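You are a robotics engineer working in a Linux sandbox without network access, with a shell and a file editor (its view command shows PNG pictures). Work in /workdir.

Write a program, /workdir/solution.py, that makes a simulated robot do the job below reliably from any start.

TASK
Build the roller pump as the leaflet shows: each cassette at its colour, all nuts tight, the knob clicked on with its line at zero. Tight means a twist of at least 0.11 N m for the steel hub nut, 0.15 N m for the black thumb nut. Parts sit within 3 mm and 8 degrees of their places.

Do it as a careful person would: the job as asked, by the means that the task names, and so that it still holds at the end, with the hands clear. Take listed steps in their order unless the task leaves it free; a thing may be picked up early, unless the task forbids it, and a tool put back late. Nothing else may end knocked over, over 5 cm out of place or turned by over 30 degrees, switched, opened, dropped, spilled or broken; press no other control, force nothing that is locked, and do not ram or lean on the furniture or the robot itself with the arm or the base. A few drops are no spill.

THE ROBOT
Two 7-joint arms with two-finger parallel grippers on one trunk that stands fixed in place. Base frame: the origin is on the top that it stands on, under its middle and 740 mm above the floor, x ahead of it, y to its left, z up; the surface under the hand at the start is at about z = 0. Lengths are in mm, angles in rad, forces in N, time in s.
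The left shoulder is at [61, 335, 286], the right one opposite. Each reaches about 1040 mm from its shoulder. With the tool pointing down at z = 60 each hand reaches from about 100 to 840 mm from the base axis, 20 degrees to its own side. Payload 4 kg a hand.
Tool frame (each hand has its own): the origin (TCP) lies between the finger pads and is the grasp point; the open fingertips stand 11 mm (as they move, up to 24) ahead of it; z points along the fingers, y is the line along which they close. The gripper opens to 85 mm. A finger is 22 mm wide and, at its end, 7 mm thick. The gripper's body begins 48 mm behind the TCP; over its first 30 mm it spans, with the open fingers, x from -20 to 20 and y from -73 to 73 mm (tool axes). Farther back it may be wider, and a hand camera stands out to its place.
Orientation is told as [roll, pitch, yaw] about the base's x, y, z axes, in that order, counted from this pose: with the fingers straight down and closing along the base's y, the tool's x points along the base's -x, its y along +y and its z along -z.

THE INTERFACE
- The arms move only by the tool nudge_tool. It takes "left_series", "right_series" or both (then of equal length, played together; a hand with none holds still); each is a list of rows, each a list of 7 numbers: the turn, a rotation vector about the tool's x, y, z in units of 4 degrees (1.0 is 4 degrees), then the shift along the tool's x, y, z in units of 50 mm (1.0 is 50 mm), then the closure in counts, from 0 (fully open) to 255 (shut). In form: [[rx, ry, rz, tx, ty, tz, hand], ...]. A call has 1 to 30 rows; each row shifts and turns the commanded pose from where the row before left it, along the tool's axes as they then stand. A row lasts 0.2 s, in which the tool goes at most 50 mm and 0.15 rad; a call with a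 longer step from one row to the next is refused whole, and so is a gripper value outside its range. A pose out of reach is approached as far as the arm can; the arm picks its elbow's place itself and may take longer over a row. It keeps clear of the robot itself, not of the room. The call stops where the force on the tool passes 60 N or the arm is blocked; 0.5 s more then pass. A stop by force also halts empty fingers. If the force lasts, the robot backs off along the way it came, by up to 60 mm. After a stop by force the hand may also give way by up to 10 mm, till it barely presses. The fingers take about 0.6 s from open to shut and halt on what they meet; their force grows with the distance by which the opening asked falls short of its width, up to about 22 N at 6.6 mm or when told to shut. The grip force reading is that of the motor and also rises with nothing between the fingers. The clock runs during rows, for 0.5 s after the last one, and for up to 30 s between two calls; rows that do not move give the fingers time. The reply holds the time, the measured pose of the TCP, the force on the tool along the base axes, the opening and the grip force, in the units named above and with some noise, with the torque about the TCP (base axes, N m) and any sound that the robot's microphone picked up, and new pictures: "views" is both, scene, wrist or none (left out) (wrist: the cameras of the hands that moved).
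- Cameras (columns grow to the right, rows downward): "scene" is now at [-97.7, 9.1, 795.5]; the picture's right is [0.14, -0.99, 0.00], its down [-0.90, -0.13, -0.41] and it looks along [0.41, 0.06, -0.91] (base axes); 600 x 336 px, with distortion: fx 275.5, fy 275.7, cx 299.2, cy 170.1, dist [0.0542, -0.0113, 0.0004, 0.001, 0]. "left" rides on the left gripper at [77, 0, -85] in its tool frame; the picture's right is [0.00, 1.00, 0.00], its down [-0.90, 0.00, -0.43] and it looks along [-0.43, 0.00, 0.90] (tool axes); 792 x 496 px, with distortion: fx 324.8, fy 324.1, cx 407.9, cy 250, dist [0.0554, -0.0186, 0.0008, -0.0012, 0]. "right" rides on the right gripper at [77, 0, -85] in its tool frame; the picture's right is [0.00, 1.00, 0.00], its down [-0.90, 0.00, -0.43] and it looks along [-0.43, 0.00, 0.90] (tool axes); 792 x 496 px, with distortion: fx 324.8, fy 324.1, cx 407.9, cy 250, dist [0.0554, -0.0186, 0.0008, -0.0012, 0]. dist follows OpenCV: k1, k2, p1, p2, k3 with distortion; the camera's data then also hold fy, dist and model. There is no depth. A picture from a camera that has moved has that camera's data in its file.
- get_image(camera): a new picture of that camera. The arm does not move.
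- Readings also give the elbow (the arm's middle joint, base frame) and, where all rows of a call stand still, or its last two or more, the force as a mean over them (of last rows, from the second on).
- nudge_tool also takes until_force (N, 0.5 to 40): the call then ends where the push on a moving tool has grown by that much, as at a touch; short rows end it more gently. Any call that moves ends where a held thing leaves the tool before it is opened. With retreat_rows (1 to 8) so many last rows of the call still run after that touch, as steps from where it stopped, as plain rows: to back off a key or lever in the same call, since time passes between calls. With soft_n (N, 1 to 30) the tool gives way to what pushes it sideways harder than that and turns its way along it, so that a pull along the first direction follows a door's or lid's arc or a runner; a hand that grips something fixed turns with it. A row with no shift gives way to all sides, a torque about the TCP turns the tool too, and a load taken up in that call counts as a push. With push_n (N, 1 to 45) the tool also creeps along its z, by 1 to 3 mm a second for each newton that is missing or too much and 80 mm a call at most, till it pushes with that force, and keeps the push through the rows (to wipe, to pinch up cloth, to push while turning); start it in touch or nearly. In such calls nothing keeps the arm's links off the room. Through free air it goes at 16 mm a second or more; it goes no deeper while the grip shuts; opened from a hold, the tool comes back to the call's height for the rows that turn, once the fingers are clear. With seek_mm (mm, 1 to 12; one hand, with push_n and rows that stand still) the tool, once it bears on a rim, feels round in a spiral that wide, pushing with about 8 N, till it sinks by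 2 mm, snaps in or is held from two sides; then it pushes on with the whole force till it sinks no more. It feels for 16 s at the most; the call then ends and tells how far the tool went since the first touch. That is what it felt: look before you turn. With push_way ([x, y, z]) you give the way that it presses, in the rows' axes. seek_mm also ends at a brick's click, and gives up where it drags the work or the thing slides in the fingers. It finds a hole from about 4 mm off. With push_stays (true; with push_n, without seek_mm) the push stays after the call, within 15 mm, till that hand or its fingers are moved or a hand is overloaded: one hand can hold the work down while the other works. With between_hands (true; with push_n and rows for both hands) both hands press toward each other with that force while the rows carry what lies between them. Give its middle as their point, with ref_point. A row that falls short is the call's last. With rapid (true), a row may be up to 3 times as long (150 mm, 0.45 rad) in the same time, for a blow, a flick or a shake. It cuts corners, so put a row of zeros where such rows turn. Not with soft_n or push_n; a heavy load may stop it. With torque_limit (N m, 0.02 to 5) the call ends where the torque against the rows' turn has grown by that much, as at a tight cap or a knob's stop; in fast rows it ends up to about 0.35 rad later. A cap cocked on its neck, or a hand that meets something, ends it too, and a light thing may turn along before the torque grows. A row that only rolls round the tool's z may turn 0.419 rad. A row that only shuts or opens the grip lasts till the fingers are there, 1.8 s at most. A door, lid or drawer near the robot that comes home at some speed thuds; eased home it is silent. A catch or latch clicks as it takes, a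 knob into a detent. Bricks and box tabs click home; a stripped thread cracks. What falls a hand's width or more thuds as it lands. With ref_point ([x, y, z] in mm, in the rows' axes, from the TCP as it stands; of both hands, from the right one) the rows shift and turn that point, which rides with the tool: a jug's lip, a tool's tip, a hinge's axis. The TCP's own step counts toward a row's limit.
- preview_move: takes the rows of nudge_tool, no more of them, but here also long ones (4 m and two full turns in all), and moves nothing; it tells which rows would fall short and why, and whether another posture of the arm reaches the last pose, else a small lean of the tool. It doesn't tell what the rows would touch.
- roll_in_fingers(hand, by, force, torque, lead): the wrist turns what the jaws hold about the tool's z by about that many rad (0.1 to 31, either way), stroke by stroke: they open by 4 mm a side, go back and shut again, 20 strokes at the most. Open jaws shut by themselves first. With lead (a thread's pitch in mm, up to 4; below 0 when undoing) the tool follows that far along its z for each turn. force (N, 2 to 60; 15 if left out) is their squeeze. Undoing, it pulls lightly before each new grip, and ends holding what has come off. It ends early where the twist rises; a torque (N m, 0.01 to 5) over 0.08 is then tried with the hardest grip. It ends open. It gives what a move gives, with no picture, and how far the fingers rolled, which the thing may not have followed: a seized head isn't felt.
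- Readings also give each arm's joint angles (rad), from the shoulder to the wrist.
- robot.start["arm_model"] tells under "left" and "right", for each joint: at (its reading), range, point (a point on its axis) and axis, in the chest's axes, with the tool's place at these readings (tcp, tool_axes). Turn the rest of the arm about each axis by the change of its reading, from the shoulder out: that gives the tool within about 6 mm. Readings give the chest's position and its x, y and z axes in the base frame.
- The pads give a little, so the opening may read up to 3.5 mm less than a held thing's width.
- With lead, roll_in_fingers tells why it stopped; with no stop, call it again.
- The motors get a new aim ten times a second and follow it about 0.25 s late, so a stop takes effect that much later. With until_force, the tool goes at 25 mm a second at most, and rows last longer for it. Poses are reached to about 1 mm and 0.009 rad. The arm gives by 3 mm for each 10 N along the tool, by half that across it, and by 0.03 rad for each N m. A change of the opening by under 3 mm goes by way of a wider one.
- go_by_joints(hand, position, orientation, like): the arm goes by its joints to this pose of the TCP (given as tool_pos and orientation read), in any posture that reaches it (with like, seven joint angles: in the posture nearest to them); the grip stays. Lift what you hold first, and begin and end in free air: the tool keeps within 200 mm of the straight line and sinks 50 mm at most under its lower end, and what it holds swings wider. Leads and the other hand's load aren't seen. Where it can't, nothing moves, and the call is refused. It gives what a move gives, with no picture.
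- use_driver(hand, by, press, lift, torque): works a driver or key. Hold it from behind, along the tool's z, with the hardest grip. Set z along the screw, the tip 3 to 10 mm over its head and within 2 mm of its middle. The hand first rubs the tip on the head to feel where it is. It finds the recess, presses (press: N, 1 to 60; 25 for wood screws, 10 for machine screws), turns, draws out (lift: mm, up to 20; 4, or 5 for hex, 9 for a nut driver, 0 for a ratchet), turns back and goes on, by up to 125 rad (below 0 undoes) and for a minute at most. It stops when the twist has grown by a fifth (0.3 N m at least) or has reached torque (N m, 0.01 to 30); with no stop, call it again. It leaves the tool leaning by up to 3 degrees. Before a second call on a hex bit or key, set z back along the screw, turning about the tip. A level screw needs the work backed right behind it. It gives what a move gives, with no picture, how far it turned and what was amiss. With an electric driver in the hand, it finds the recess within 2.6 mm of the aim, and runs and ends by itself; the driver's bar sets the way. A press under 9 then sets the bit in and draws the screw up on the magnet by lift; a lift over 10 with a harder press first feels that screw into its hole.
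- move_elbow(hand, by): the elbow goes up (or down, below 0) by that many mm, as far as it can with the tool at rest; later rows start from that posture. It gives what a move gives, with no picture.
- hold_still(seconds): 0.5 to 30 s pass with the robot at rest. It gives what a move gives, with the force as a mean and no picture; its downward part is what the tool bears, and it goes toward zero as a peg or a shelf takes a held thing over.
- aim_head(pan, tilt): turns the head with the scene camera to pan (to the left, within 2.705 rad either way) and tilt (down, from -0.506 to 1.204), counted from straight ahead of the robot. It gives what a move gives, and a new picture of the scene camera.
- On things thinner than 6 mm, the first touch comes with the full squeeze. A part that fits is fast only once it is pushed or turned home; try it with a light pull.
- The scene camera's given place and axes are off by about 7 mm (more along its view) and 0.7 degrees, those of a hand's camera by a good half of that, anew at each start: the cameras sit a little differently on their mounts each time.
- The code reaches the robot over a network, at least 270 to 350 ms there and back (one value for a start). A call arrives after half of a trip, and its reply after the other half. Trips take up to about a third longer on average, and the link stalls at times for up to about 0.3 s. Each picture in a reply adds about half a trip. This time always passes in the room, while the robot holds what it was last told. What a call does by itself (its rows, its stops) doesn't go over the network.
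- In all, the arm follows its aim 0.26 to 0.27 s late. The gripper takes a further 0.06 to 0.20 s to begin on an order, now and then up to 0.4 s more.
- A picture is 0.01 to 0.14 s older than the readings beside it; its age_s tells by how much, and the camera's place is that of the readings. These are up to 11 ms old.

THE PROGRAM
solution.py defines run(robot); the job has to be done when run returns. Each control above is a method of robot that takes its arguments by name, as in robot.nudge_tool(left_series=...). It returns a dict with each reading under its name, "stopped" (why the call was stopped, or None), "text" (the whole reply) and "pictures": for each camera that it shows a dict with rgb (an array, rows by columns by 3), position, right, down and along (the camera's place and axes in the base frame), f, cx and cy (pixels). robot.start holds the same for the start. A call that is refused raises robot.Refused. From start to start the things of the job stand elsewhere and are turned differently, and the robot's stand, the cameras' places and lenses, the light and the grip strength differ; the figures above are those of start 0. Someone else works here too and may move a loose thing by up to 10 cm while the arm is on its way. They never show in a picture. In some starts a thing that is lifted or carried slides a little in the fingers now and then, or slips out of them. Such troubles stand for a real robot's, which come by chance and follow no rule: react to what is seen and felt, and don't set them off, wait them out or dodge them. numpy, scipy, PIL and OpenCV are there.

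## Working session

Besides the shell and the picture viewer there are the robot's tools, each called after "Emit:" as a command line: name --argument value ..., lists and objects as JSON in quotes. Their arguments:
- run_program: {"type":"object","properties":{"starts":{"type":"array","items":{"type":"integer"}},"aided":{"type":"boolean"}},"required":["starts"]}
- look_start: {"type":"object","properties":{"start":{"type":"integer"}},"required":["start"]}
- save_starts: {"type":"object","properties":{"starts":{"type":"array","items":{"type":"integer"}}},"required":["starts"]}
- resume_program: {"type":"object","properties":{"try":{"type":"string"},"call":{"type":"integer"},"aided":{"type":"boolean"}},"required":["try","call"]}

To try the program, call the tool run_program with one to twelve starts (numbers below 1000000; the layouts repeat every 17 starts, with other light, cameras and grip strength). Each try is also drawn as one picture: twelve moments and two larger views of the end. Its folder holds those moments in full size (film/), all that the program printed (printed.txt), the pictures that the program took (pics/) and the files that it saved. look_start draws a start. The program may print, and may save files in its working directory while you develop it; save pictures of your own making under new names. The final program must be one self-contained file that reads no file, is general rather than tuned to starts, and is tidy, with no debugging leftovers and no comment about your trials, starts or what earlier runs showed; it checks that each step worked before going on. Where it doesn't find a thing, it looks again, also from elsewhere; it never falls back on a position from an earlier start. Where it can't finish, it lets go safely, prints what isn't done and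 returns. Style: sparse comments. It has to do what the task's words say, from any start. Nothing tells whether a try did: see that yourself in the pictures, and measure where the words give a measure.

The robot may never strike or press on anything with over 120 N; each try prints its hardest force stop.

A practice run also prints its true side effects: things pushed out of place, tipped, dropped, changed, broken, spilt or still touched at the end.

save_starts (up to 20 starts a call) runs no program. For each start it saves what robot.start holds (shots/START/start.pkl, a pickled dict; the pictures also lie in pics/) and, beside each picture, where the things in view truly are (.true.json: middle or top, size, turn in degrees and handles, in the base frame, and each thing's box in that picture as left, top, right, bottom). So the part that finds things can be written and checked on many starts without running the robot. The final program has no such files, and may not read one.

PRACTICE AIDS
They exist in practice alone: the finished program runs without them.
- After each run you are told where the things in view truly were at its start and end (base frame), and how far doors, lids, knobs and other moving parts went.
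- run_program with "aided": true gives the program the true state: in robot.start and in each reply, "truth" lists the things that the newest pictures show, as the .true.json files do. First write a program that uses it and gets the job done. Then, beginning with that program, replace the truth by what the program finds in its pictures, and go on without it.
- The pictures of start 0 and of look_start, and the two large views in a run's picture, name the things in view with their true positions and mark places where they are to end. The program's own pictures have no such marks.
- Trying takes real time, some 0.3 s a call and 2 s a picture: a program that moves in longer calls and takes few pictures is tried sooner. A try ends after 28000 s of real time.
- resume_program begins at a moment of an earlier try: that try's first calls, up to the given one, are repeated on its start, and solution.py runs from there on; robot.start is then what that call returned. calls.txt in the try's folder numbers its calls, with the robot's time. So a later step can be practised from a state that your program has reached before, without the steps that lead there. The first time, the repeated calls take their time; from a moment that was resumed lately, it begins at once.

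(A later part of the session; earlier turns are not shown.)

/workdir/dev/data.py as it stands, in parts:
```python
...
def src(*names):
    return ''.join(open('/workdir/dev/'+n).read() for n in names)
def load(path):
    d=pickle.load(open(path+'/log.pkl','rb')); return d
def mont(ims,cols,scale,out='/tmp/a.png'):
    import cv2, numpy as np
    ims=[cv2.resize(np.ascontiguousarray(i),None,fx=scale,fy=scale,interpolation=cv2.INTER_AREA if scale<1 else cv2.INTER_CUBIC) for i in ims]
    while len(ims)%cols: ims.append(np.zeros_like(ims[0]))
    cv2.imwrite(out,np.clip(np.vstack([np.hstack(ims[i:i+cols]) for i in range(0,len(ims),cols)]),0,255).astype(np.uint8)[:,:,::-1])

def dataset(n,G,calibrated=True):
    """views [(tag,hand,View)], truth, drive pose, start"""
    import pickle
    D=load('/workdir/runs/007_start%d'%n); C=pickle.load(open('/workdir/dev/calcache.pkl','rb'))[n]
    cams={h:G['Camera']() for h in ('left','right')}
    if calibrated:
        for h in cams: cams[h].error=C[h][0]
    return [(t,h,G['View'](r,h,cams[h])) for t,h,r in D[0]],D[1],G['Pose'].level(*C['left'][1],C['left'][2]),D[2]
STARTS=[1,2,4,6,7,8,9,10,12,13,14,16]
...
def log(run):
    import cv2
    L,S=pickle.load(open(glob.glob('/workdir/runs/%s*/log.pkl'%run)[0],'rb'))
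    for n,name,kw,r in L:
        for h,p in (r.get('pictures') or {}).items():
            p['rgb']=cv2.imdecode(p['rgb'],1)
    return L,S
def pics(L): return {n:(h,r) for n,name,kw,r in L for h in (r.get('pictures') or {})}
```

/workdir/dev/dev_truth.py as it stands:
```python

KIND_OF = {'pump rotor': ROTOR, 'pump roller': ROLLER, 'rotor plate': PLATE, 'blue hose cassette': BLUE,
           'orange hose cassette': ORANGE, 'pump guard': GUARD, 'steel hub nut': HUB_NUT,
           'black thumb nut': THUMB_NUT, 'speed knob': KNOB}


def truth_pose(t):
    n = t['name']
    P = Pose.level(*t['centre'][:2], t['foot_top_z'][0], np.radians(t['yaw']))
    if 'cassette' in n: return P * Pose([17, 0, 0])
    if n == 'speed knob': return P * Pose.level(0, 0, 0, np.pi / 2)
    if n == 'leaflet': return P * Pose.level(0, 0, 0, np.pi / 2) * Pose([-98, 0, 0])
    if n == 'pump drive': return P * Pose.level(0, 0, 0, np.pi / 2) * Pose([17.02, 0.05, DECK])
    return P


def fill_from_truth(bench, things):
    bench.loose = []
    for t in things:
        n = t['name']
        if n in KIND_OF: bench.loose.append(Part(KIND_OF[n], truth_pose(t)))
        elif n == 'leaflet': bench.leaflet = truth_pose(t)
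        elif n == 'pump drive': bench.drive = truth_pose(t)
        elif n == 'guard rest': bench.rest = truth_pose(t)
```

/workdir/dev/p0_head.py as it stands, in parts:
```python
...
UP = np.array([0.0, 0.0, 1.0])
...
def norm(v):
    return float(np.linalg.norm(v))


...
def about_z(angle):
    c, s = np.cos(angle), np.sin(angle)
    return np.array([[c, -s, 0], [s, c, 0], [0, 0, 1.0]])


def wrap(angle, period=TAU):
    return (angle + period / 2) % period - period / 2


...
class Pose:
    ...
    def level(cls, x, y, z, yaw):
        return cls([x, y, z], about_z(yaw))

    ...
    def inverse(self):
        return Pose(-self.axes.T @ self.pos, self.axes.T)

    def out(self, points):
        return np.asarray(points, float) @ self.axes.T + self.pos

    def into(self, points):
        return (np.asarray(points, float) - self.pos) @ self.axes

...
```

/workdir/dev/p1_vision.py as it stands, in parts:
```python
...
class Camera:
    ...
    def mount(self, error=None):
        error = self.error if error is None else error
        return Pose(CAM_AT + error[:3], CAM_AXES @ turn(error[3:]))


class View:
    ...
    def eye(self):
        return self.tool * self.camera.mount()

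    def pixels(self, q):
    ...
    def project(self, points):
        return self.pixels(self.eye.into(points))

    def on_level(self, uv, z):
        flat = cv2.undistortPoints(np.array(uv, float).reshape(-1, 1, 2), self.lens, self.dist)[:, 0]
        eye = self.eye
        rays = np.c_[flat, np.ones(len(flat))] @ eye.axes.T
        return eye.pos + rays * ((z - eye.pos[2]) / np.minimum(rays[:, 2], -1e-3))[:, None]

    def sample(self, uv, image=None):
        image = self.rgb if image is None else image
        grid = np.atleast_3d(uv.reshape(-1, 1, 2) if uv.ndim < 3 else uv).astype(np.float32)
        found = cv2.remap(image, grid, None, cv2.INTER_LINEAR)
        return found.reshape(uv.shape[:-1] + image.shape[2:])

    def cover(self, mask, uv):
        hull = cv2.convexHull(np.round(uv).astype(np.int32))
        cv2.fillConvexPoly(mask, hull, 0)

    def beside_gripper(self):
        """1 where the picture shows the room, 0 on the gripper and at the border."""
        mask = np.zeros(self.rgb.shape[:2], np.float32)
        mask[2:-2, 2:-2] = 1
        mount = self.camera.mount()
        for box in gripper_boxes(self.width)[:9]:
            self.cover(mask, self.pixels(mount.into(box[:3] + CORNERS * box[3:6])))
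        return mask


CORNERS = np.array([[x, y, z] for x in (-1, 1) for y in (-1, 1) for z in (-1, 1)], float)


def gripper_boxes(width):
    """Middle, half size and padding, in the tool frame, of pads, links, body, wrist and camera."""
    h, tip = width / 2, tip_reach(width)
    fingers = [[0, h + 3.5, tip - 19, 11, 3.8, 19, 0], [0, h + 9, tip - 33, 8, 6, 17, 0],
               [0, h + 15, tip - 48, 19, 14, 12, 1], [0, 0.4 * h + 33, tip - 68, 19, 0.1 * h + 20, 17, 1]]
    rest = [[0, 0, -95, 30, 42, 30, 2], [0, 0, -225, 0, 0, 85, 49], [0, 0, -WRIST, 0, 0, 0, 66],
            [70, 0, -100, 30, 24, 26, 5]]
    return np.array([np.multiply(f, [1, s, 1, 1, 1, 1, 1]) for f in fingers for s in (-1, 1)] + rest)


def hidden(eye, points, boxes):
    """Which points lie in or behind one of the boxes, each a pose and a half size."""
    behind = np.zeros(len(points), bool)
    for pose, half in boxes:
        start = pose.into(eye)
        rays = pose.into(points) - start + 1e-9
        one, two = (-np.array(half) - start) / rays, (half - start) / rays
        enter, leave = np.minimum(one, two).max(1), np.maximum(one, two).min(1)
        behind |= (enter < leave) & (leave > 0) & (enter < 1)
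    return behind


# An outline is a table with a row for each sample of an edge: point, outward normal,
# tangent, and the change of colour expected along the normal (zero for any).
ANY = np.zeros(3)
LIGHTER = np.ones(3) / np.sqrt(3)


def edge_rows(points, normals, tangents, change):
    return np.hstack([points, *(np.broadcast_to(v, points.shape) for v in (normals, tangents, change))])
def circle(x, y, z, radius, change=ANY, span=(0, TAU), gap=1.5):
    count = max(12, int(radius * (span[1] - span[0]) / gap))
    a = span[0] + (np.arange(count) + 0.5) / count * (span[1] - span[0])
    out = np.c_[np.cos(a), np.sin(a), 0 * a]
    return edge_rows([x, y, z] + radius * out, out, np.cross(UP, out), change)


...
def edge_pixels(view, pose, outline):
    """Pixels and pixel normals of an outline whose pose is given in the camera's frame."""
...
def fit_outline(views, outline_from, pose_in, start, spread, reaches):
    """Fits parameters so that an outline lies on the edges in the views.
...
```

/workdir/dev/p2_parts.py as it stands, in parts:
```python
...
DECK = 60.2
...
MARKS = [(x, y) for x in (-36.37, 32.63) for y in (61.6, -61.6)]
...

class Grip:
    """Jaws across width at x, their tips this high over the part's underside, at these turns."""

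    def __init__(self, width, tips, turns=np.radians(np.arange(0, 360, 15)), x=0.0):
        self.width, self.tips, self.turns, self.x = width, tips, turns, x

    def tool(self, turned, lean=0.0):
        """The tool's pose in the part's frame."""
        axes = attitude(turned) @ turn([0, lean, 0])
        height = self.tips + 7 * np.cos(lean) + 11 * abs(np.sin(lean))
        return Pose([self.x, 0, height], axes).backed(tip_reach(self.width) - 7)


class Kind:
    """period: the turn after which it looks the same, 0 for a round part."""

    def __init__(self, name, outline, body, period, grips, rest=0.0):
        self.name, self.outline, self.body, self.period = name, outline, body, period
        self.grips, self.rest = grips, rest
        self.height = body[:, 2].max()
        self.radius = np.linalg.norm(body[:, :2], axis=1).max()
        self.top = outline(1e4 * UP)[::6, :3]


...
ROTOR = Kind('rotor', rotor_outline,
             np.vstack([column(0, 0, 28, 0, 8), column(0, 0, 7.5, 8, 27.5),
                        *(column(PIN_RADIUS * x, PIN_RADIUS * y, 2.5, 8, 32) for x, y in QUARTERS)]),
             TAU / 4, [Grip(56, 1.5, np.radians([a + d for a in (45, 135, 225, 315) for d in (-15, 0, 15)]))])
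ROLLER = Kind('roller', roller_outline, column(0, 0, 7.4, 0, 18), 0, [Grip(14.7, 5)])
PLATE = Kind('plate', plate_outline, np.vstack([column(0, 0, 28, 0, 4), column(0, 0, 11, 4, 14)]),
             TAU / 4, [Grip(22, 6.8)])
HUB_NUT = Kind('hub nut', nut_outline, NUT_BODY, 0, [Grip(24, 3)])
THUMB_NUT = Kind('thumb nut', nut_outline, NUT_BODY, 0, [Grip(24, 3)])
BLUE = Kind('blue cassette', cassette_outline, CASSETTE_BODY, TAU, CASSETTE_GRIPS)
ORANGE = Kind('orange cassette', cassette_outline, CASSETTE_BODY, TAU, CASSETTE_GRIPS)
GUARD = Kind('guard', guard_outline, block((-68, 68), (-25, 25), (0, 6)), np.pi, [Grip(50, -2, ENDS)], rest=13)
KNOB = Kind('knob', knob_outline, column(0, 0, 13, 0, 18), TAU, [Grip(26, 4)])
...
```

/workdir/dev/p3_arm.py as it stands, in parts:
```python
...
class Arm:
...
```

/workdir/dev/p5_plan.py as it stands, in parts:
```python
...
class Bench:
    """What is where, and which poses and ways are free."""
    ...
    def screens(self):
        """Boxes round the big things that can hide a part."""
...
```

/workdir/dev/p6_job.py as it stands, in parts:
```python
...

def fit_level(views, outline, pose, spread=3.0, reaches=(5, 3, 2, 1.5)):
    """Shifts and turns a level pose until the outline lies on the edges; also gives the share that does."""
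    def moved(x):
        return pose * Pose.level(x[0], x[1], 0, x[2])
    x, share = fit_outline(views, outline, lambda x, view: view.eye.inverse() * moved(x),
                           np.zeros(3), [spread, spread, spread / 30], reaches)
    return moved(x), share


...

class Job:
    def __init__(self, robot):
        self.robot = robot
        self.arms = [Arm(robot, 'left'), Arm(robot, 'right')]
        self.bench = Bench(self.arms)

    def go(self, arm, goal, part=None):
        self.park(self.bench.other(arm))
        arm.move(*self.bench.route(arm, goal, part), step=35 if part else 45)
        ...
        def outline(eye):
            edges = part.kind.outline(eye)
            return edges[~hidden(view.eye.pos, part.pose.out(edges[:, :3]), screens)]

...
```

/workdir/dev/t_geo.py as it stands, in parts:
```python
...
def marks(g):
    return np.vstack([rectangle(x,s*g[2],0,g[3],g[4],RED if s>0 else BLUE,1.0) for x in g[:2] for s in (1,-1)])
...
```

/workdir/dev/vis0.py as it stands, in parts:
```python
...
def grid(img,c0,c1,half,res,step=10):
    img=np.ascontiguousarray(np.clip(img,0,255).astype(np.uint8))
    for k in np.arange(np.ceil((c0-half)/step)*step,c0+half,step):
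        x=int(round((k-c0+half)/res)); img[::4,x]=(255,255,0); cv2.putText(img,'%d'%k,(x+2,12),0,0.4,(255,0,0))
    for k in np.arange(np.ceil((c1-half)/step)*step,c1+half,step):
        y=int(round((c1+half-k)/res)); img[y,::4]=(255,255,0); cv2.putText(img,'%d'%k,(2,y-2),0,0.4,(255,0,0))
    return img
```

```bash
cd /workdir/dev && cat > v2.py <<'E'
from data import *
exec(src('p0_head.py','p1_vision.py','p2_parts.py','p3_arm.py','p5_plan.py','dev_truth.py'))
L,S=log('009'); P=pics(L); print({n:h for n,(h,r) in P.items()})
L8,S8=log('008'); P8=pics(L8); print({n:h for n,(h,r) in P8.items()})
E
python v2.py; grep -n "CHECKPOINT\|plan" ../runs/009_start0/printed.txt | head -40; python - <<'E'
import pickle
D=pickle.load(open('/workdir/runs/006_start0/log.pkl','rb'))
print(type(D),len(D)); print([(d[0],d[1]) for d in (D if isinstance(D,list) else D[0])])
E
```

```text
{147: 'left', 149: 'left', 153: 'left', 156: 'left', 161: 'left', 164: 'left', 167: 'left', 170: 'left', 172: 'left', 175: 'left', 178: 'left', 183: 'left', 186: 'left', 189: 'left', 192: 'left', 194: 'left', 198: 'left', 201: 'left', 205: 'left', 207: 'left', 210: 'left', 212: 'left', 214: 'left', 216: 'left', 220: 'right', 222: 'right', 227: 'right', 230: 'right', 235: 'right', 238: 'right', 241: 'right', 245: 'left', 247: 'left', 251: 'left', 255: 'left', 259: 'left', 263: 'left', 266: 'left', 270: 'right', 272: 'right', 275: 'right', 278: 'right', 285: 'right', 288: 'right', 291: 'right', 294: 'right', 296: 'right', 300: 'right', 303: 'right', 307: 'right', 309: 'right', 312: 'right', 314: 'right', 316: 'right', 318: 'right', 321: 'right', 323: 'right', 327: 'right', 330: 'right', 335: 'right', 337: 'right', 340: 'right', 342: 'right', 344: 'right', 346: 'right', 350: 'left', 352: 'left', 356: 'left',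 359: 'left', 366: 'left', 369: 'left', 372: 'left'}
{2: 'left', 4: 'left', 6: 'left', 8: 'right', 10: 'right', 12: 'right', 14: 'right', 17: 'right', 19: 'right', 22: 'right', 25: 'left', 27: 'left', 29: 'left', 31: 'left', 33: 'left', 36: 'left', 50: 'left', 52: 'left', 55: 'left', 58: 'left', 65: 'left', 69: 'left', 72: 'left', 75: 'left', 77: 'left', 81: 'left', 84: 'left', 87: 'left', 90: 'left', 93: 'left', 97: 'right', 99: 'right', 103: 'right', 106: 'right', 111: 'right', 114: 'right', 117: 'right', 120: 'right', 122: 'right', 127: 'right', 130: 'right', 137: 'right', 140: 'right', 143: 'right', 147: 'left', 149: 'left'}
1:[145 261] plan roller [223.  76.   0.] left 1.91 305.68 True
17:[167 303] CHECKPOINT seat 4
18:[168 303] plan plate [485. 399.   0.] left 12.78 170.24 True
34:[189 340] CHECKPOINT seat 5
35:[190 340] plan hub nut [390. 249.   0.] left 14.34 182.22 True
56:[216 549] CHECKPOINT seat 6
57:[218 553] plan blue cassette [168.64 -31.35   0.  ] right 13.55 183.06 True
72:[241 593] CHECKPOINT seat 7
73:[243 597] plan orange cassette [  96.65 -193.36    0.  ] left 12.42 70.69 True
91:[266 656] CHECKPOINT seat 8
92:[268 662] plan guard [ 325. -185.   13.] right 14.75 280.71 True
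107:[291 702] CHECKPOINT seat 9
108:[292 702] plan thumb nut [ 347. -297.    0.] right 14.79 179.58 True
129:[318 916] CHECKPOINT seat 10
130:[319 916] plan thumb nut [ 439. -360.    0.] right 14.33 187.49 True
151:[346 1132] CHECKPOINT seat 11
152:[348 1136] plan knob [507. 288.   0.] left 13.93 130.64 True
168:[372 1175] CHECKPOINT seat 12
<class 'tuple'> 1
[('cal', 'right'), ('cal', 'right'), ('cal', 'right'), ('cal', 'right'), ('cal', 'left'), ('cal', 'left'), ('cal', 'left'), ('cal', 'left'), ('rotor hover', 'left'), ('rotor low', 'left'), ('rotor held', 'left'), ('rotor lean', 'left'), ('rotor under', 'right'), ('rotor under', 'right'), ('plate hover', 'left'), ('plate low', 'left'), ('plate held', 'left'), ('plate lean', 'left'), ('plate under', 'right'), ('plate under', 'right'), ('roller hover', 'left'), ('roller low', 'left'), ('roller held', 'left'), ('roller lean', 'left'), ('roller under', 'right'), ('roller under', 'right'), ('hub hover', 'left'), ('hub low', 'left'), ('hub held', 'left'), ('hub lean', 'left'), ('hub under', 'right'), ('hub under', 'right'), ('knob hover', 'left'), ('knob low', 'left'), ('knob held', 'left'), ('knob lean', 'left'), ('knob under', 'right'), ('knob under', 'right'), ('guard hover', 'right'), ('guard low', 'right'), ('guard held', 'right'), ('guard lean', 'right'), ('guard under', 'left'), ('guard under', 'left'), ('blue hover', 'right'), ('blue low', 'right'), ('blue held', 'right'), ('blue lean', 'right'), ('blue under', 'left'), ('blue under', 'left')]
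```

```bash
cd /workdir/dev && python - <<'E'
import re
s=open('p0_head.py').read()
s=s.replace('import cv2\n','from functools import cached_property\n\nimport cv2\n',1)
open('p0_head.py','w').write(s)
s=open('p1_vision.py').read()
s=s.replace('''            self.cover(mask, self.pixels(mount.into(box[:3] + CORNERS * box[3:6])))
        return mask
''','''            self.cover(mask, self.pixels(mount.into(box[:3] + CORNERS * box[3:6])))
        return mask

    def shows(self, points, screens):
        inside = self.sample(self.project(points), self.clear) > 0.99
        inside[inside] = ~hidden(self.eye.pos, points[inside], screens)
        return inside

    @cached_property
    def tint(self):
        """Log lightness, red over green and blue over green, against the table round about."""
        r, g, b = cv2.split(np.log(cv2.GaussianBlur(self.rgb, (0, 0), 0.8) + 10))
        tint = cv2.merge([(r + g + b) / 3, r - g, b - g])
        small, clear = tint[::4, ::4], self.clear[::4, ::4] > 0
        bluish = small[..., 2] - small[..., 1]
        low, high = np.percentile(bluish[clear], [70, 90])
        table = np.median(small[clear & (bluish >= low) & (bluish <= high)], 0)
        ground = table
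        for spread in ([0.6, 0.03, 0.03], [0.15, 0.02, 0.02]):
            weight = (clear * likeness(small, ground, spread))[..., None].astype(np.float32)
            total, count = (np.atleast_3d(cv2.GaussianBlur(a, (0, 0), 10)) for a in (weight * small, weight))
            ground = (total + 0.01 * table) / (count + 0.01)
        return tint - cv2.resize(ground, tint.shape[1::-1])

    @cached_property
    def ridges(self):
        """The edges' direction as a vector of twice the angle, of length 1 where they are sharp."""
        image = np.log(cv2.GaussianBlur(self.rgb, (0, 0), 0.6) + 25)
        dx, dy = (cv2.Sobel(image, cv2.CV_32F, *order, scale=1 / 8) for order in ((1, 0), (0, 1)))
        xx, yy, xy = ((a * b).mean(2) for a, b in ((dx, dx), (dy, dy), (dx, dy)))
        return cv2.GaussianBlur(cv2.merge([xx - yy, 2 * xy]) / (xx + yy + 0.03 ** 2)[..., None], (0, 0), 0.7)


def likeness(tint, colour, spread):
    return np.exp(-0.5 * (((tint - colour) / spread) ** 2).sum(-1))
''')
open('p1_vision.py','w').write(s)

s=open('p2_parts.py').read()
s=s.replace('''    """period: the turn after which it looks the same, 0 for a round part."""

    def __init__(self, name, outline, body, period, grips, rest=0.0):
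        self.name, self.outline, self.body, self.period = name, outline, body, period
        self.grips, self.rest = grips, rest
''','''    """period: the turn after which it looks the same, 0 for a round part."""

    def __init__(self, name, outline, body, period, grips, rest=0.0):
        self.name, self.outline, self.body, self.period = name, outline, body, period
        self.grips, self.rest = grips, rest
        self.colour, self.spread, (self.face_z, self.face_radius) = LOOKS[name]
''')
s=s.replace('''class Grip:''','''# Tint against the table, its spread, and the height and radius of the face that shows it.
LOOKS = {'rotor': ([-0.1, 0.055, -0.05], [0.4, 0.035, 0.035], (8, 24)),
         'roller': ([0.2, 0.065, -0.07], [0.16, 0.035, 0.035], (16, 6)),
         'plate': ([-1.0, 1.1, -0.2], [0.45, 0.35, 0.15], (4, 24)),
         'hub nut': ([0.0, 0.06, -0.06], [0.4, 0.035, 0.035], (14, 10)),
         'thumb nut': ([-0.9, 0.04, -0.03], [0.25, 0.07, 0.07], (14, 10)),
         'blue cassette': ([-0.45, -0.3, 0.44], [0.35, 0.2, 0.17], (36, 17)),
         'orange cassette': ([-0.4, 0.58, -0.6], [0.35, 0.18, 0.24], (36, 17)),
         'guard': ([-0.38, -0.025, 0.0], [0.17, 0.035, 0.03], (6, 30)),
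         'knob': ([-0.67, -0.26, -0.27], [0.25, 0.1, 0.1], (18, 10))}


class Grip:''',1)
open('p2_parts.py','w').write(s)

s=open('p6_job.py').read()
i=s.index('def fit_level'); j=s.index('class Job')
fits=s[i:j]
open('p6_job.py','w').write(s[:i]+s[j:])
open('p4_search.py','w').write('''

# ---------------------------------------------------------------- finding things

WORK_AREA = (310, -70), (390, 630)


'''+fits+'''def level_grid(middle, half, cell):
    xs, ys = (np.arange(m - h, m + h + cell / 2, cell) for m, h in zip(middle, half))
    return np.stack(np.meshgrid(xs, ys, [0.0], indexing='ij'), -1)[:, :, 0]


def disc_mean(image, radius):
    size = 2 * int(radius) + 1
    disc = cv2.getStructuringElement(cv2.MORPH_ELLIPSE, (size, size)).astype(np.float32)
    return cv2.filter2D(image, -1, disc / disc.sum())


class Chart:
    """A patch of the table as a grid, and how well each view sees its cells."""
    CELL = 2.5

    def __init__(self, views, screens, middle, half):
        self.views, self.screens = views, screens
        self.grid = level_grid(middle, half, self.CELL)
        coarse = self.grid[::2, ::2] + 10 * UP
        self.weights = []
        for view in views:
            away = np.linalg.norm(coarse - view.eye.pos, axis=-1)
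            shown = view.shows(coarse.reshape(-1, 3), screens).reshape(away.shape) & (away < 720)
            weight = (shown * np.minimum(1, (380 / away) ** 3)).astype(np.float32)
            self.weights.append(cv2.resize(weight, self.grid.shape[1::-1]))
        self.seen = sum(self.weights)

    def tints(self, z):
        for view, weight in zip(self.views, self.weights):
            if weight.any():
                yield view.sample(view.project(self.grid + z * UP), view.tint), weight

    def spots(self, kind, count):
        """The places that have most of a part's colour."""
        total = sum((weight * likeness(tint, kind.colour, kind.spread) for tint, weight in self.tints(kind.face_z + kind.rest)),
                    0 * self.seen)
        like = (total / (self.seen + 0.03)).astype(np.float32)
        radius = kind.face_radius / self.CELL
        score = disc_mean(like, radius) - 0.8 * disc_mean(like, 2.2 * radius + 2)
        for _ in range(count):
            best = np.unravel_index(score.argmax(), score.shape)
            if score[best] < 0.04:
                return
            yield self.grid[best]
            score[np.linalg.norm(self.grid - self.grid[best], axis=-1) < 1.5 * kind.face_radius + 5] = 0


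def shown_outline(view, outline, pose, screens):
    edges = outline(pose.into(view.eye.pos))
    return edges[view.shows(pose.out(edges[:, :3]), screens)]


def match(views, outline, pose, screens, reach, turns=(0.0,)):
    """The best of the poses within reach and at these turns, and how well its outline lies on edges."""
    shifts = level_grid((0, 0), (reach, reach), 1.5).reshape(-1, 1, 3)
    best = -1.0, pose
    for turned in (Pose(pose.pos, about_z(t) @ pose.axes) for t in turns):
        total, count = np.zeros(len(shifts)), 8
        for view in views:
            edges = shown_outline(view, outline, turned, screens)[::2]
            if len(edges):
                nx, ny = edge_pixels(view, view.eye.inverse() * turned, edges)[1].T
                ridges = view.sample(view.project(turned.out(edges[:, :3]) + shifts), view.ridges)
                total += ridges[..., 0] @ (nx * nx - ny * ny) + ridges[..., 1] @ (2 * nx * ny)
                count += len(edges)
        if total.max() / count > best[0]:
            best = total.max() / count, Pose(turned.pos + shifts[total.argmax(), 0], turned.axes)
    return best


def locate(views, kind, guess, screens, reach):
    """A part's pose near a guess, and how sure that is by its edges and by its colour."""
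    turns = np.arange(0, kind.period or 0.01, np.radians(6))
    pose = match(views, kind.outline, guess, screens, reach, turns)[1]
    pose = fit_level(views, kind.outline, pose, screens, reaches=(3, 2, 1.5))[0]
    face = pose.out(circle(0, 0, kind.face_z, 0.7 * kind.face_radius)[:, :3])
    tints = [view.sample(view.project(face), view.tint)[view.shows(face, screens)] for view in views]
    colours = [likeness(np.median(t, 0), kind.colour, kind.spread) for t in tints if len(t) > 4]
    return pose, match(views, kind.outline, pose, screens, 0)[0], np.mean(colours or 0)


def search(chart, kind, count):
    """Likely poses of parts of a kind, the surest first."""
    found = []
    for spot in chart.spots(kind, count):
        guess = Pose(spot + kind.rest * UP)
        around = guess.out(circle(0, 0, kind.face_z, kind.face_radius)[:, :3])
        worth = [view.shows(around, chart.screens).mean() ** 2 / norm(view.eye.pos - spot) for view in chart.views]
        views = [chart.views[i] for i in np.argsort(worth)[::-1][:3] if worth[i] > 0.4 * max(worth)]
        found.append(locate(views, kind, guess, chart.screens, 3 + 0.45 * kind.face_radius))
    return sorted(found, key=lambda f: -f[1] * f[2] ** 0.3)


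def deck_marks(view, kind):
    """Middles of the patches of a cassette's colour that have the size of the drive's marks."""
    mask = (likeness(view.tint, kind.colour, 1.5 * np.array(kind.spread)) * view.clear > 0.25).astype(np.uint8)
    found = []
    for contour in cv2.findContours(mask, cv2.RETR_EXTERNAL, cv2.CHAIN_APPROX_NONE)[0]:
        middle, sides, _ = cv2.minAreaRect(view.on_level(contour, DECK)[:, :2].astype(np.float32))
        if 3 < min(sides) < 12 and 14 < max(sides) < 27:
            found.append(middle)
    return np.reshape(found, (-1, 2))


def find_drive(views):
    """The drive's rough pose from three or four of its marks in one view, or None."""
    best = 2.4, None
    for view in views:
        blue, orange = deck_marks(view, BLUE), deck_marks(view, ORANGE)
        for b, o, x in ((b, o, x) for b in blue for o in orange for x, _ in MARKS[::2]):
            pose = Pose.level(*(b + o) / 2, DECK, np.arctan2(o[0] - b[0], b[1] - o[1])) * Pose([-x, 0, 0])
            misses = [np.linalg.norm((blue if m[1] > 0 else orange) - pose.out([*m, 0])[:2], axis=1).min() for m in MARKS]
            score = np.exp(-(np.array(misses) / 7) ** 2).sum()
            best = max(best, (score, pose), key=lambda option: option[0])
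    return best[1]


def find_leaflet(chart):
    """The leaflet's pose from the patch of table that its foot takes, or None."""
    free = 0 * chart.seen
    for tint, weight in chart.tints(0):
        table = likeness(tint, 0, [0.5, 0.04, 0.04]).astype(np.float32)
        free = np.maximum(free, cv2.blur(table, (3, 3)) * (weight > 0.1))
    free = ((free - 0.45) * (chart.seen > 0.1)).astype(np.float32)[::2, ::2]
    cells = level_grid((0, 0), (270, 270), 2 * chart.CELL)
    best = 0.3, None
    for yaw in np.radians(np.arange(-60, 61, 1.5)):
        x, y, _ = np.moveaxis(np.abs(cells @ about_z(yaw) - [30, 0, 0]), -1, 0)
        ahead = (cells @ about_z(yaw))[..., 0] < 30
        inside, around = (x < 30) & (y < 210), (x < np.where(ahead, 55, 30)) & (y < 250)
        ends = around & (y >= 210)
        front = around & ~inside & ~ends
        kernel = 0.6 * front / front.sum() + 0.4 * ends / ends.sum() - inside / inside.sum()
        score = cv2.filter2D(free, -1, kernel.astype(np.float32), borderType=cv2.BORDER_CONSTANT)
        i, j = np.unravel_index(score.argmax(), score.shape)
        best = max(best, (score[i, j], Pose(chart.grid[2 * i, 2 * j], about_z(yaw))), key=lambda option: option[0])
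    dbg('leaflet score', best[0])  #D
    return best[1]
''')
s=open('p4_search.py').read()
s=s.replace('''def fit_level(views, outline, pose, spread=3.0,''','''def fit_level(views, outline, pose, screens=(), spread=3.0,''')
s=s.replace('''        return pose * Pose.level(x[0], x[1], 0, x[2])
    x, share = fit_outline(views, outline, lambda''','''        return Pose(pose.pos + [x[0], x[1], 0], about_z(x[2]) @ pose.axes)

    def unscreened(eye):
        edges = outline(eye)
        return edges[~hidden(pose.out(eye), pose.out(edges[:, :3]), screens)]

    x, share = fit_outline(views, unscreened, lambda''')
open('p4_search.py','w').write(s)
E
cat > d1.py <<'E'
from data import *
import time
exec(src('p0_head.py','p1_vision.py','p2_parts.py','p3_arm.py','p4_search.py','p5_plan.py','dev_truth.py'))
np.set_printoptions(precision=2,suppress=True,linewidth=200)
def dbg(*a): print('   ',*a,end='')
for n in STARTS:
    V,T,dr,S=dataset(n,globals(),False)
    class Rb: start=S
    tb=Bench([Arm(Rb,'left'),Arm(Rb,'right')]); fill_from_truth(tb,T)
    b=Bench(tb.arms); t0=time.time()
    views=[v for t,h,v in V[:7]]
    b.drive=find_drive(views)
    def err(p,q): 
        if p is None: return None
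        e=q.inverse()*p; return np.r_[e.pos[:2],np.degrees(e.yaw)]
    print(n,'drive',err(b.drive,tb.drive),[find_drive([v]) is not None for v in views].count(True),'%.1f'%(time.time()-t0),end=' ')
    lf=find_leaflet(Chart(views,b.screens(),*WORK_AREA)); print(' leaflet',err(lf,tb.leaflet),'%.1f'%(time.time()-t0),end=' ')
    V,T,dr,S=dataset(n,globals(),True); b.drive=dr*Pose([0,0,0]); b.drive=tb.drive
    lf=find_leaflet(Chart([v for t,h,v in V],b.screens(),*WORK_AREA)); print(' cal',err(lf,tb.leaflet))
E
python d1.py
```

```text
1 drive [5.45 7.06 0.1 ] 3 1.6 Traceback (most recent call last):
  File "/workdir/dev/d1.py", line 17, in <module>
    lf=find_leaflet(Chart(views,b.screens(),*WORK_AREA)); print(' leaflet',err(lf,tb.leaflet),'%.1f'%(time.time()-t0),end=' ')
                    ~~~~~^^^^^^^^^^^^^^^^^^^^^^^^^^^^^^
  File "<string>", line 709, in __init__
  File "<string>", line 171, in shows
  File "<string>", line 154, in sample
cv2.error: OpenCV(4.12.0) /io/opencv/modules/imgproc/src/imgwarp.cpp:1713: error: (-215:Assertion failed) dst.cols < SHRT_MAX && dst.rows < SHRT_MAX && src.cols < SHRT_MAX && src.rows < SHRT_MAX in function 'remap'
```

```bash
cd /workdir/dev && python - <<'E'
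s=open('p4_search.py').read()
s=s.replace("view.shows(coarse.reshape(-1, 3), screens).reshape(away.shape) & (away < 720)","view.shows(coarse, screens) & (away < 720)")
open('p4_search.py','w').write(s)
s=open('p1_vision.py').read()
s=s.replace("""        found = cv2.remap(image, grid, None, cv2.INTER_LINEAR)
""","""        found = cv2.remap(image, grid, None, cv2.INTER_LINEAR) if grid.size else np.zeros(0)
""")
open('p1_vision.py','w').write(s)
E
python d1.py
```

```text
1 drive [5.45 7.06 0.1 ] 3 1.6     leaflet score 0.8502388 leaflet [ 4.46  5.09 -0.5 ] 3.2     leaflet score 0.85966486 cal [ 0.71 -0.91 -0.5 ]
2 drive [-3.25  1.41 -0.11] 4 1.4     leaflet score 0.8015809 leaflet [ 0.5  -6.61 -0.5 ] 2.7     leaflet score 0.79367197 cal [ 0.5  -6.61 -0.5 ]
4 drive [0.03 0.99 0.14] 3 1.3     leaflet score 0.881342 leaflet [ 0.9  -3.59  0.5 ] 3.0     leaflet score 0.8727268 cal [-0.05  1.31  0.5 ]
6 drive [ 1.1   2.29 -0.33] 3 1.5     leaflet score 0.8723132 leaflet [ 7.99 -1.14 -1.  ] 3.1     leaflet score 0.8502619 cal [ 2.81  3.68 -1.  ]
7 drive [-0.31  3.74  0.08] 3 1.7     leaflet score 0.83680266 leaflet [0.98 0.31 1.  ] 3.4     leaflet score 0.84304756 cal [ 0.89  5.31 -0.5 ]
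8 drive [-7.05 -2.71  0.2 ] 3 1.2     leaflet score 0.8356327 leaflet [ 3.75 -0.46  1.  ] 2.7     leaflet score 0.8196443 cal [-1.04  1.    1.  ]
9 drive [-0.03  2.91  0.17] 4 1.4     leaflet score 0.8657591 leaflet [ 6.78  0.53 -1.  ] 2.9     leaflet score 0.8571061 cal [ 1.91  1.66 -1.  ]
10 drive [-1.34  2.94 -0.02] 4 1.3     leaflet score 0.843276 leaflet [3.54 3.89 2.  ] 2.6     leaflet score 0.87135834 cal [-0.72 -1.76  0.5 ]
12 drive [2.45 0.63 0.17] 4 1.3     leaflet score 0.8650279 leaflet [8.33 7.54 1.  ] 2.8     leaflet score 0.8672731 cal [ 0.22 -4.04  1.  ]
13 drive [-2.51 -0.59  0.  ] 5 1.3     leaflet score 0.8063826 leaflet [3.92 0.72 0.5 ] 2.8     leaflet score 0.8002927 cal [-1.08  0.54  0.5 ]
14 drive [-1.89  1.09  0.05] 3 1.2     leaflet score 0.8243741 leaflet [3.03 2.66 0.5 ] 2.8     leaflet score 0.8348967 cal [ 2.94 -2.34  0.5 ]
16 drive [-1.28 -2.93 -0.37] 4 1.4     leaflet score 0.8233615 leaflet [ 2.16 -6.35  2.  ] 2.7     leaflet score 0.8367088 cal [1.81 3.65 0.5 ]
```

```bash
cd /workdir/dev && cat > d2.py <<'E'
from data import *
import time
exec(src('p0_head.py','p1_vision.py','p2_parts.py','p3_arm.py','p4_search.py','p5_plan.py','dev_truth.py'))
np.set_printoptions(precision=2,suppress=True,linewidth=200)
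def dbg(*a): pass
R={}
for n in [int(a) for a in sys.argv[1:]] or STARTS:
    V,T,dr,S=dataset(n,globals(),True)
    class Rb: start=S
    b=Bench([Arm(Rb,'left'),Arm(Rb,'right')]); fill_from_truth(b,T); t0=time.time()
    ch=Chart([v for t,h,v in V],b.screens(),*WORK_AREA)
    for kind in (BLUE,ORANGE,PLATE,GUARD,ROTOR,KNOB,THUMB_NUT,HUB_NUT,ROLLER):
        tr=[p for p in b.loose if p.kind is kind]
        F=search(ch,kind,len(tr)+(3 if kind in (BLUE,ORANGE,PLATE,KNOB) else 7))
        hit=set()
        for pose,e,c in F:
            d=[norm((pose.pos-p.pose.pos)[:2]) for p in tr]; k=int(np.argmin(d))
            if d[k]<6:
                hit.add(k); R.setdefault(kind.name,[]).append((n,1,e,c,d[k],np.degrees(wrap(pose.yaw-tr[k].pose.yaw,kind.period)) if kind.period else 0,''))
            else:
                o=min(b.loose,key=lambda p:np.linalg.norm(p.pose.out(p.kind.body)[:,:2]-pose.pos[:2],axis=1).min())
                do=np.linalg.norm(o.pose.out(o.kind.body)[:,:2]-pose.pos[:2],axis=1).min()
                R.setdefault(kind.name,[]).append((n,0,e,c,do,0,o.kind.name+str(pose.pos[:2].round())))
        for k,p in enumerate(tr):
            if k not in hit: print(n,'MISSED',kind.name,p.pose.pos)
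    print(n,'%.1fs'%(time.time()-t0),flush=True)
for k,r in R.items():
    t=np.array([x[2:6] for x in r if x[1]]); print(k,len(t),'edge',np.percentile(t[:,0],[0,10,50]),'col',np.percentile(t[:,1],[0,10,50]),'pos',np.percentile(t[:,2],[50,100]),'yaw',np.percentile(abs(t[:,3]),[50,90,100]))
    for x in sorted([x for x in r if not x[1]],key=lambda x:-x[2]*x[3]**.3)[:5]: print('      false',x[0],np.array(x[2:5]),x[6])
E
python d2.py
```

```text
1 MISSED guard [ 301. -234.   13.]
1 41.8s
2 MISSED guard [ 382. -367.   13.]
2 46.8s
4 MISSED guard [ 341. -343.   13.]
4 41.8s
6 MISSED blue cassette [ 165.5  -346.72    0.  ]
6 MISSED guard [ 315. -323.   13.]
6 43.5s
7 MISSED guard [ 405. -212.   13.]
7 53.4s
8 MISSED guard [ 312. -240.   13.]
8 45.4s
9 MISSED guard [ 374. -403.   13.]
9 46.7s
10 MISSED guard [ 293. -393.   13.]
10 MISSED roller [89. 25.  0.]
10 48.1s
12 MISSED guard [ 336. -284.   13.]
12 44.8s
13 MISSED guard [ 301. -240.   13.]
13 44.9s
14 MISSED guard [ 375. -281.   13.]
14 47.0s
16 MISSED guard [ 376. -380.   13.]
16 37.9s
blue cassette 11 edge [0.27 0.69 0.78] col [0.65 0.73 0.84] pos [0.59 4.13] yaw [0.26 0.48 0.85]
      false 9 [0.4  0.77 2.58] blue cassette[ 282. -365.]
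      false 8 [0.36 0.95 2.9 ] blue cassette[ 219. -202.]
      false 6 [0.4  0.61 3.36] blue cassette[ 169. -341.]
      false 4 [0.36 0.76 2.73] blue cassette[ 119. -218.]
      false 6 [0.38 0.63 2.58] blue cassette[ 161. -327.]
orange cassette 13 edge [0.49 0.59 0.73] col [0.5  0.62 0.81] pos [0.65 3.23] yaw [0.42 0.91 7.93]
      false 9 [0.43 0.85 3.58] orange cassette[ 126. -464.]
      false 13 [0.41 0.97 2.45] orange cassette[ 181. -219.]
      false 16 [0.42 0.81 2.25] orange cassette[ 129. -517.]
      false 10 [0.37 0.88 2.89] orange cassette[ 190. -362.]
      false 8 [0.36 0.91 2.3 ] orange cassette[ 100. -214.]
plate 12 edge [0.64 0.71 0.76] col [0.68 0.79 0.9 ] pos [0.44 0.77] yaw [0.47 2.03 2.31]
      false 14 [0.13 0.   1.21] plate[377.  41.]Traceback (most recent call last):
  File "/workdir/dev/d2.py", line 28, in <module>
    t=np.array([x[2:6] for x in r if x[1]]); print(k,len(t),'edge',np.percentile(t[:,0],[0,10,50]),'col',np.percentile(t[:,1],[0,10,50]),'pos',np.percentile(t[:,2],[50,100]),'yaw',np.percentile(abs(t[:,3]),[50,90,100]))
                                                                                 ~^^^^^
IndexError: too many indices for array: array is 1-dimensional, but 2 were indexed
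```

```bash
cd /workdir/dev && cat > d3.py <<'E'
from data import *
import time
exec(src('p0_head.py','p1_vision.py','p2_parts.py','p3_arm.py','p4_search.py','p5_plan.py','dev_truth.py'))
np.set_printoptions(precision=2,suppress=True,linewidth=200)
def dbg(*a): pass
ims=[]
for n in (1,2,6,13):
    V,T,dr,S=dataset(n,globals(),True)
    class Rb: start=S
    b=Bench([Arm(Rb,'left'),Arm(Rb,'right')]); fill_from_truth(b,T); t0=time.time()
    ch=Chart([v for t,h,v in V],b.screens(),*WORK_AREA)
    g=[p for p in b.loose if p.kind is GUARD][0]
    print(n,g.pose.pos,np.degrees(g.pose.yaw),[ (s-g.pose.pos)[:2] for s in ch.spots(GUARD,6)])
    vs=sorted(ch.views,key=lambda v:norm(v.eye.pos-g.pose.pos)/(v.shows(g.pose.out(GUARD.top),ch.screens).mean()**2+1e-3))[:3]
    print(locate(vs,GUARD,g.pose,ch.screens,6)[1:])
    for v in vs:
        G=level_grid(g.pose.pos[:2],(100,100),0.7)+19*UP
        ims.append(v.sample(v.project(G)))
        ims.append(np.repeat(255*likeness(v.sample(v.project(G),v.tint),GUARD.colour,GUARD.spread)[...,None],3,2).astype(np.float32))
mont(ims,6,1)
E
python d3.py
```

```text
1 [ 301. -234.   13.] -83.0 [array([399., -76.]), array([  6.5, -38.5]), array([-3.5, 41.5]), array([ 399., -206.]), array([ 399., -281.]), array([ 399., -331.])]
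(np.float64(0.5896711030227489), np.float64(0.7161911698052696))
2 [ 382. -367.   13.] -94.0 [array([ 0.5, 44.5]), array([ -2., -38.]), array([-272.,   67.]), array([-14.5, 282. ]), array([-257.,  692.]), array([-144.5,  189.5])]
(np.float64(0.5899155198754324), np.float64(0.9385641994900972))
6 [ 315. -323.   13.] -71.0 [array([ 12.5, -29.5]), array([-12.5,  45.5]), array([ 385., -222.]), array([-190.,  648.]), array([-245.,  333.]), array([-227.5,   53. ])]
(np.float64(0.5544134163266826), np.float64(0.9250473536594686))
13 [ 301. -240.   13.] -88.0 [array([-3.5, 45. ]), array([  1.5, -37.5]), array([-38.5, 350. ]), array([ 341.5, -407.5]), array([-171.,  545.]), array([ 341.5, -162.5])]
(np.float64(0.5784417579932666), np.float64(0.5216136615730379))
```

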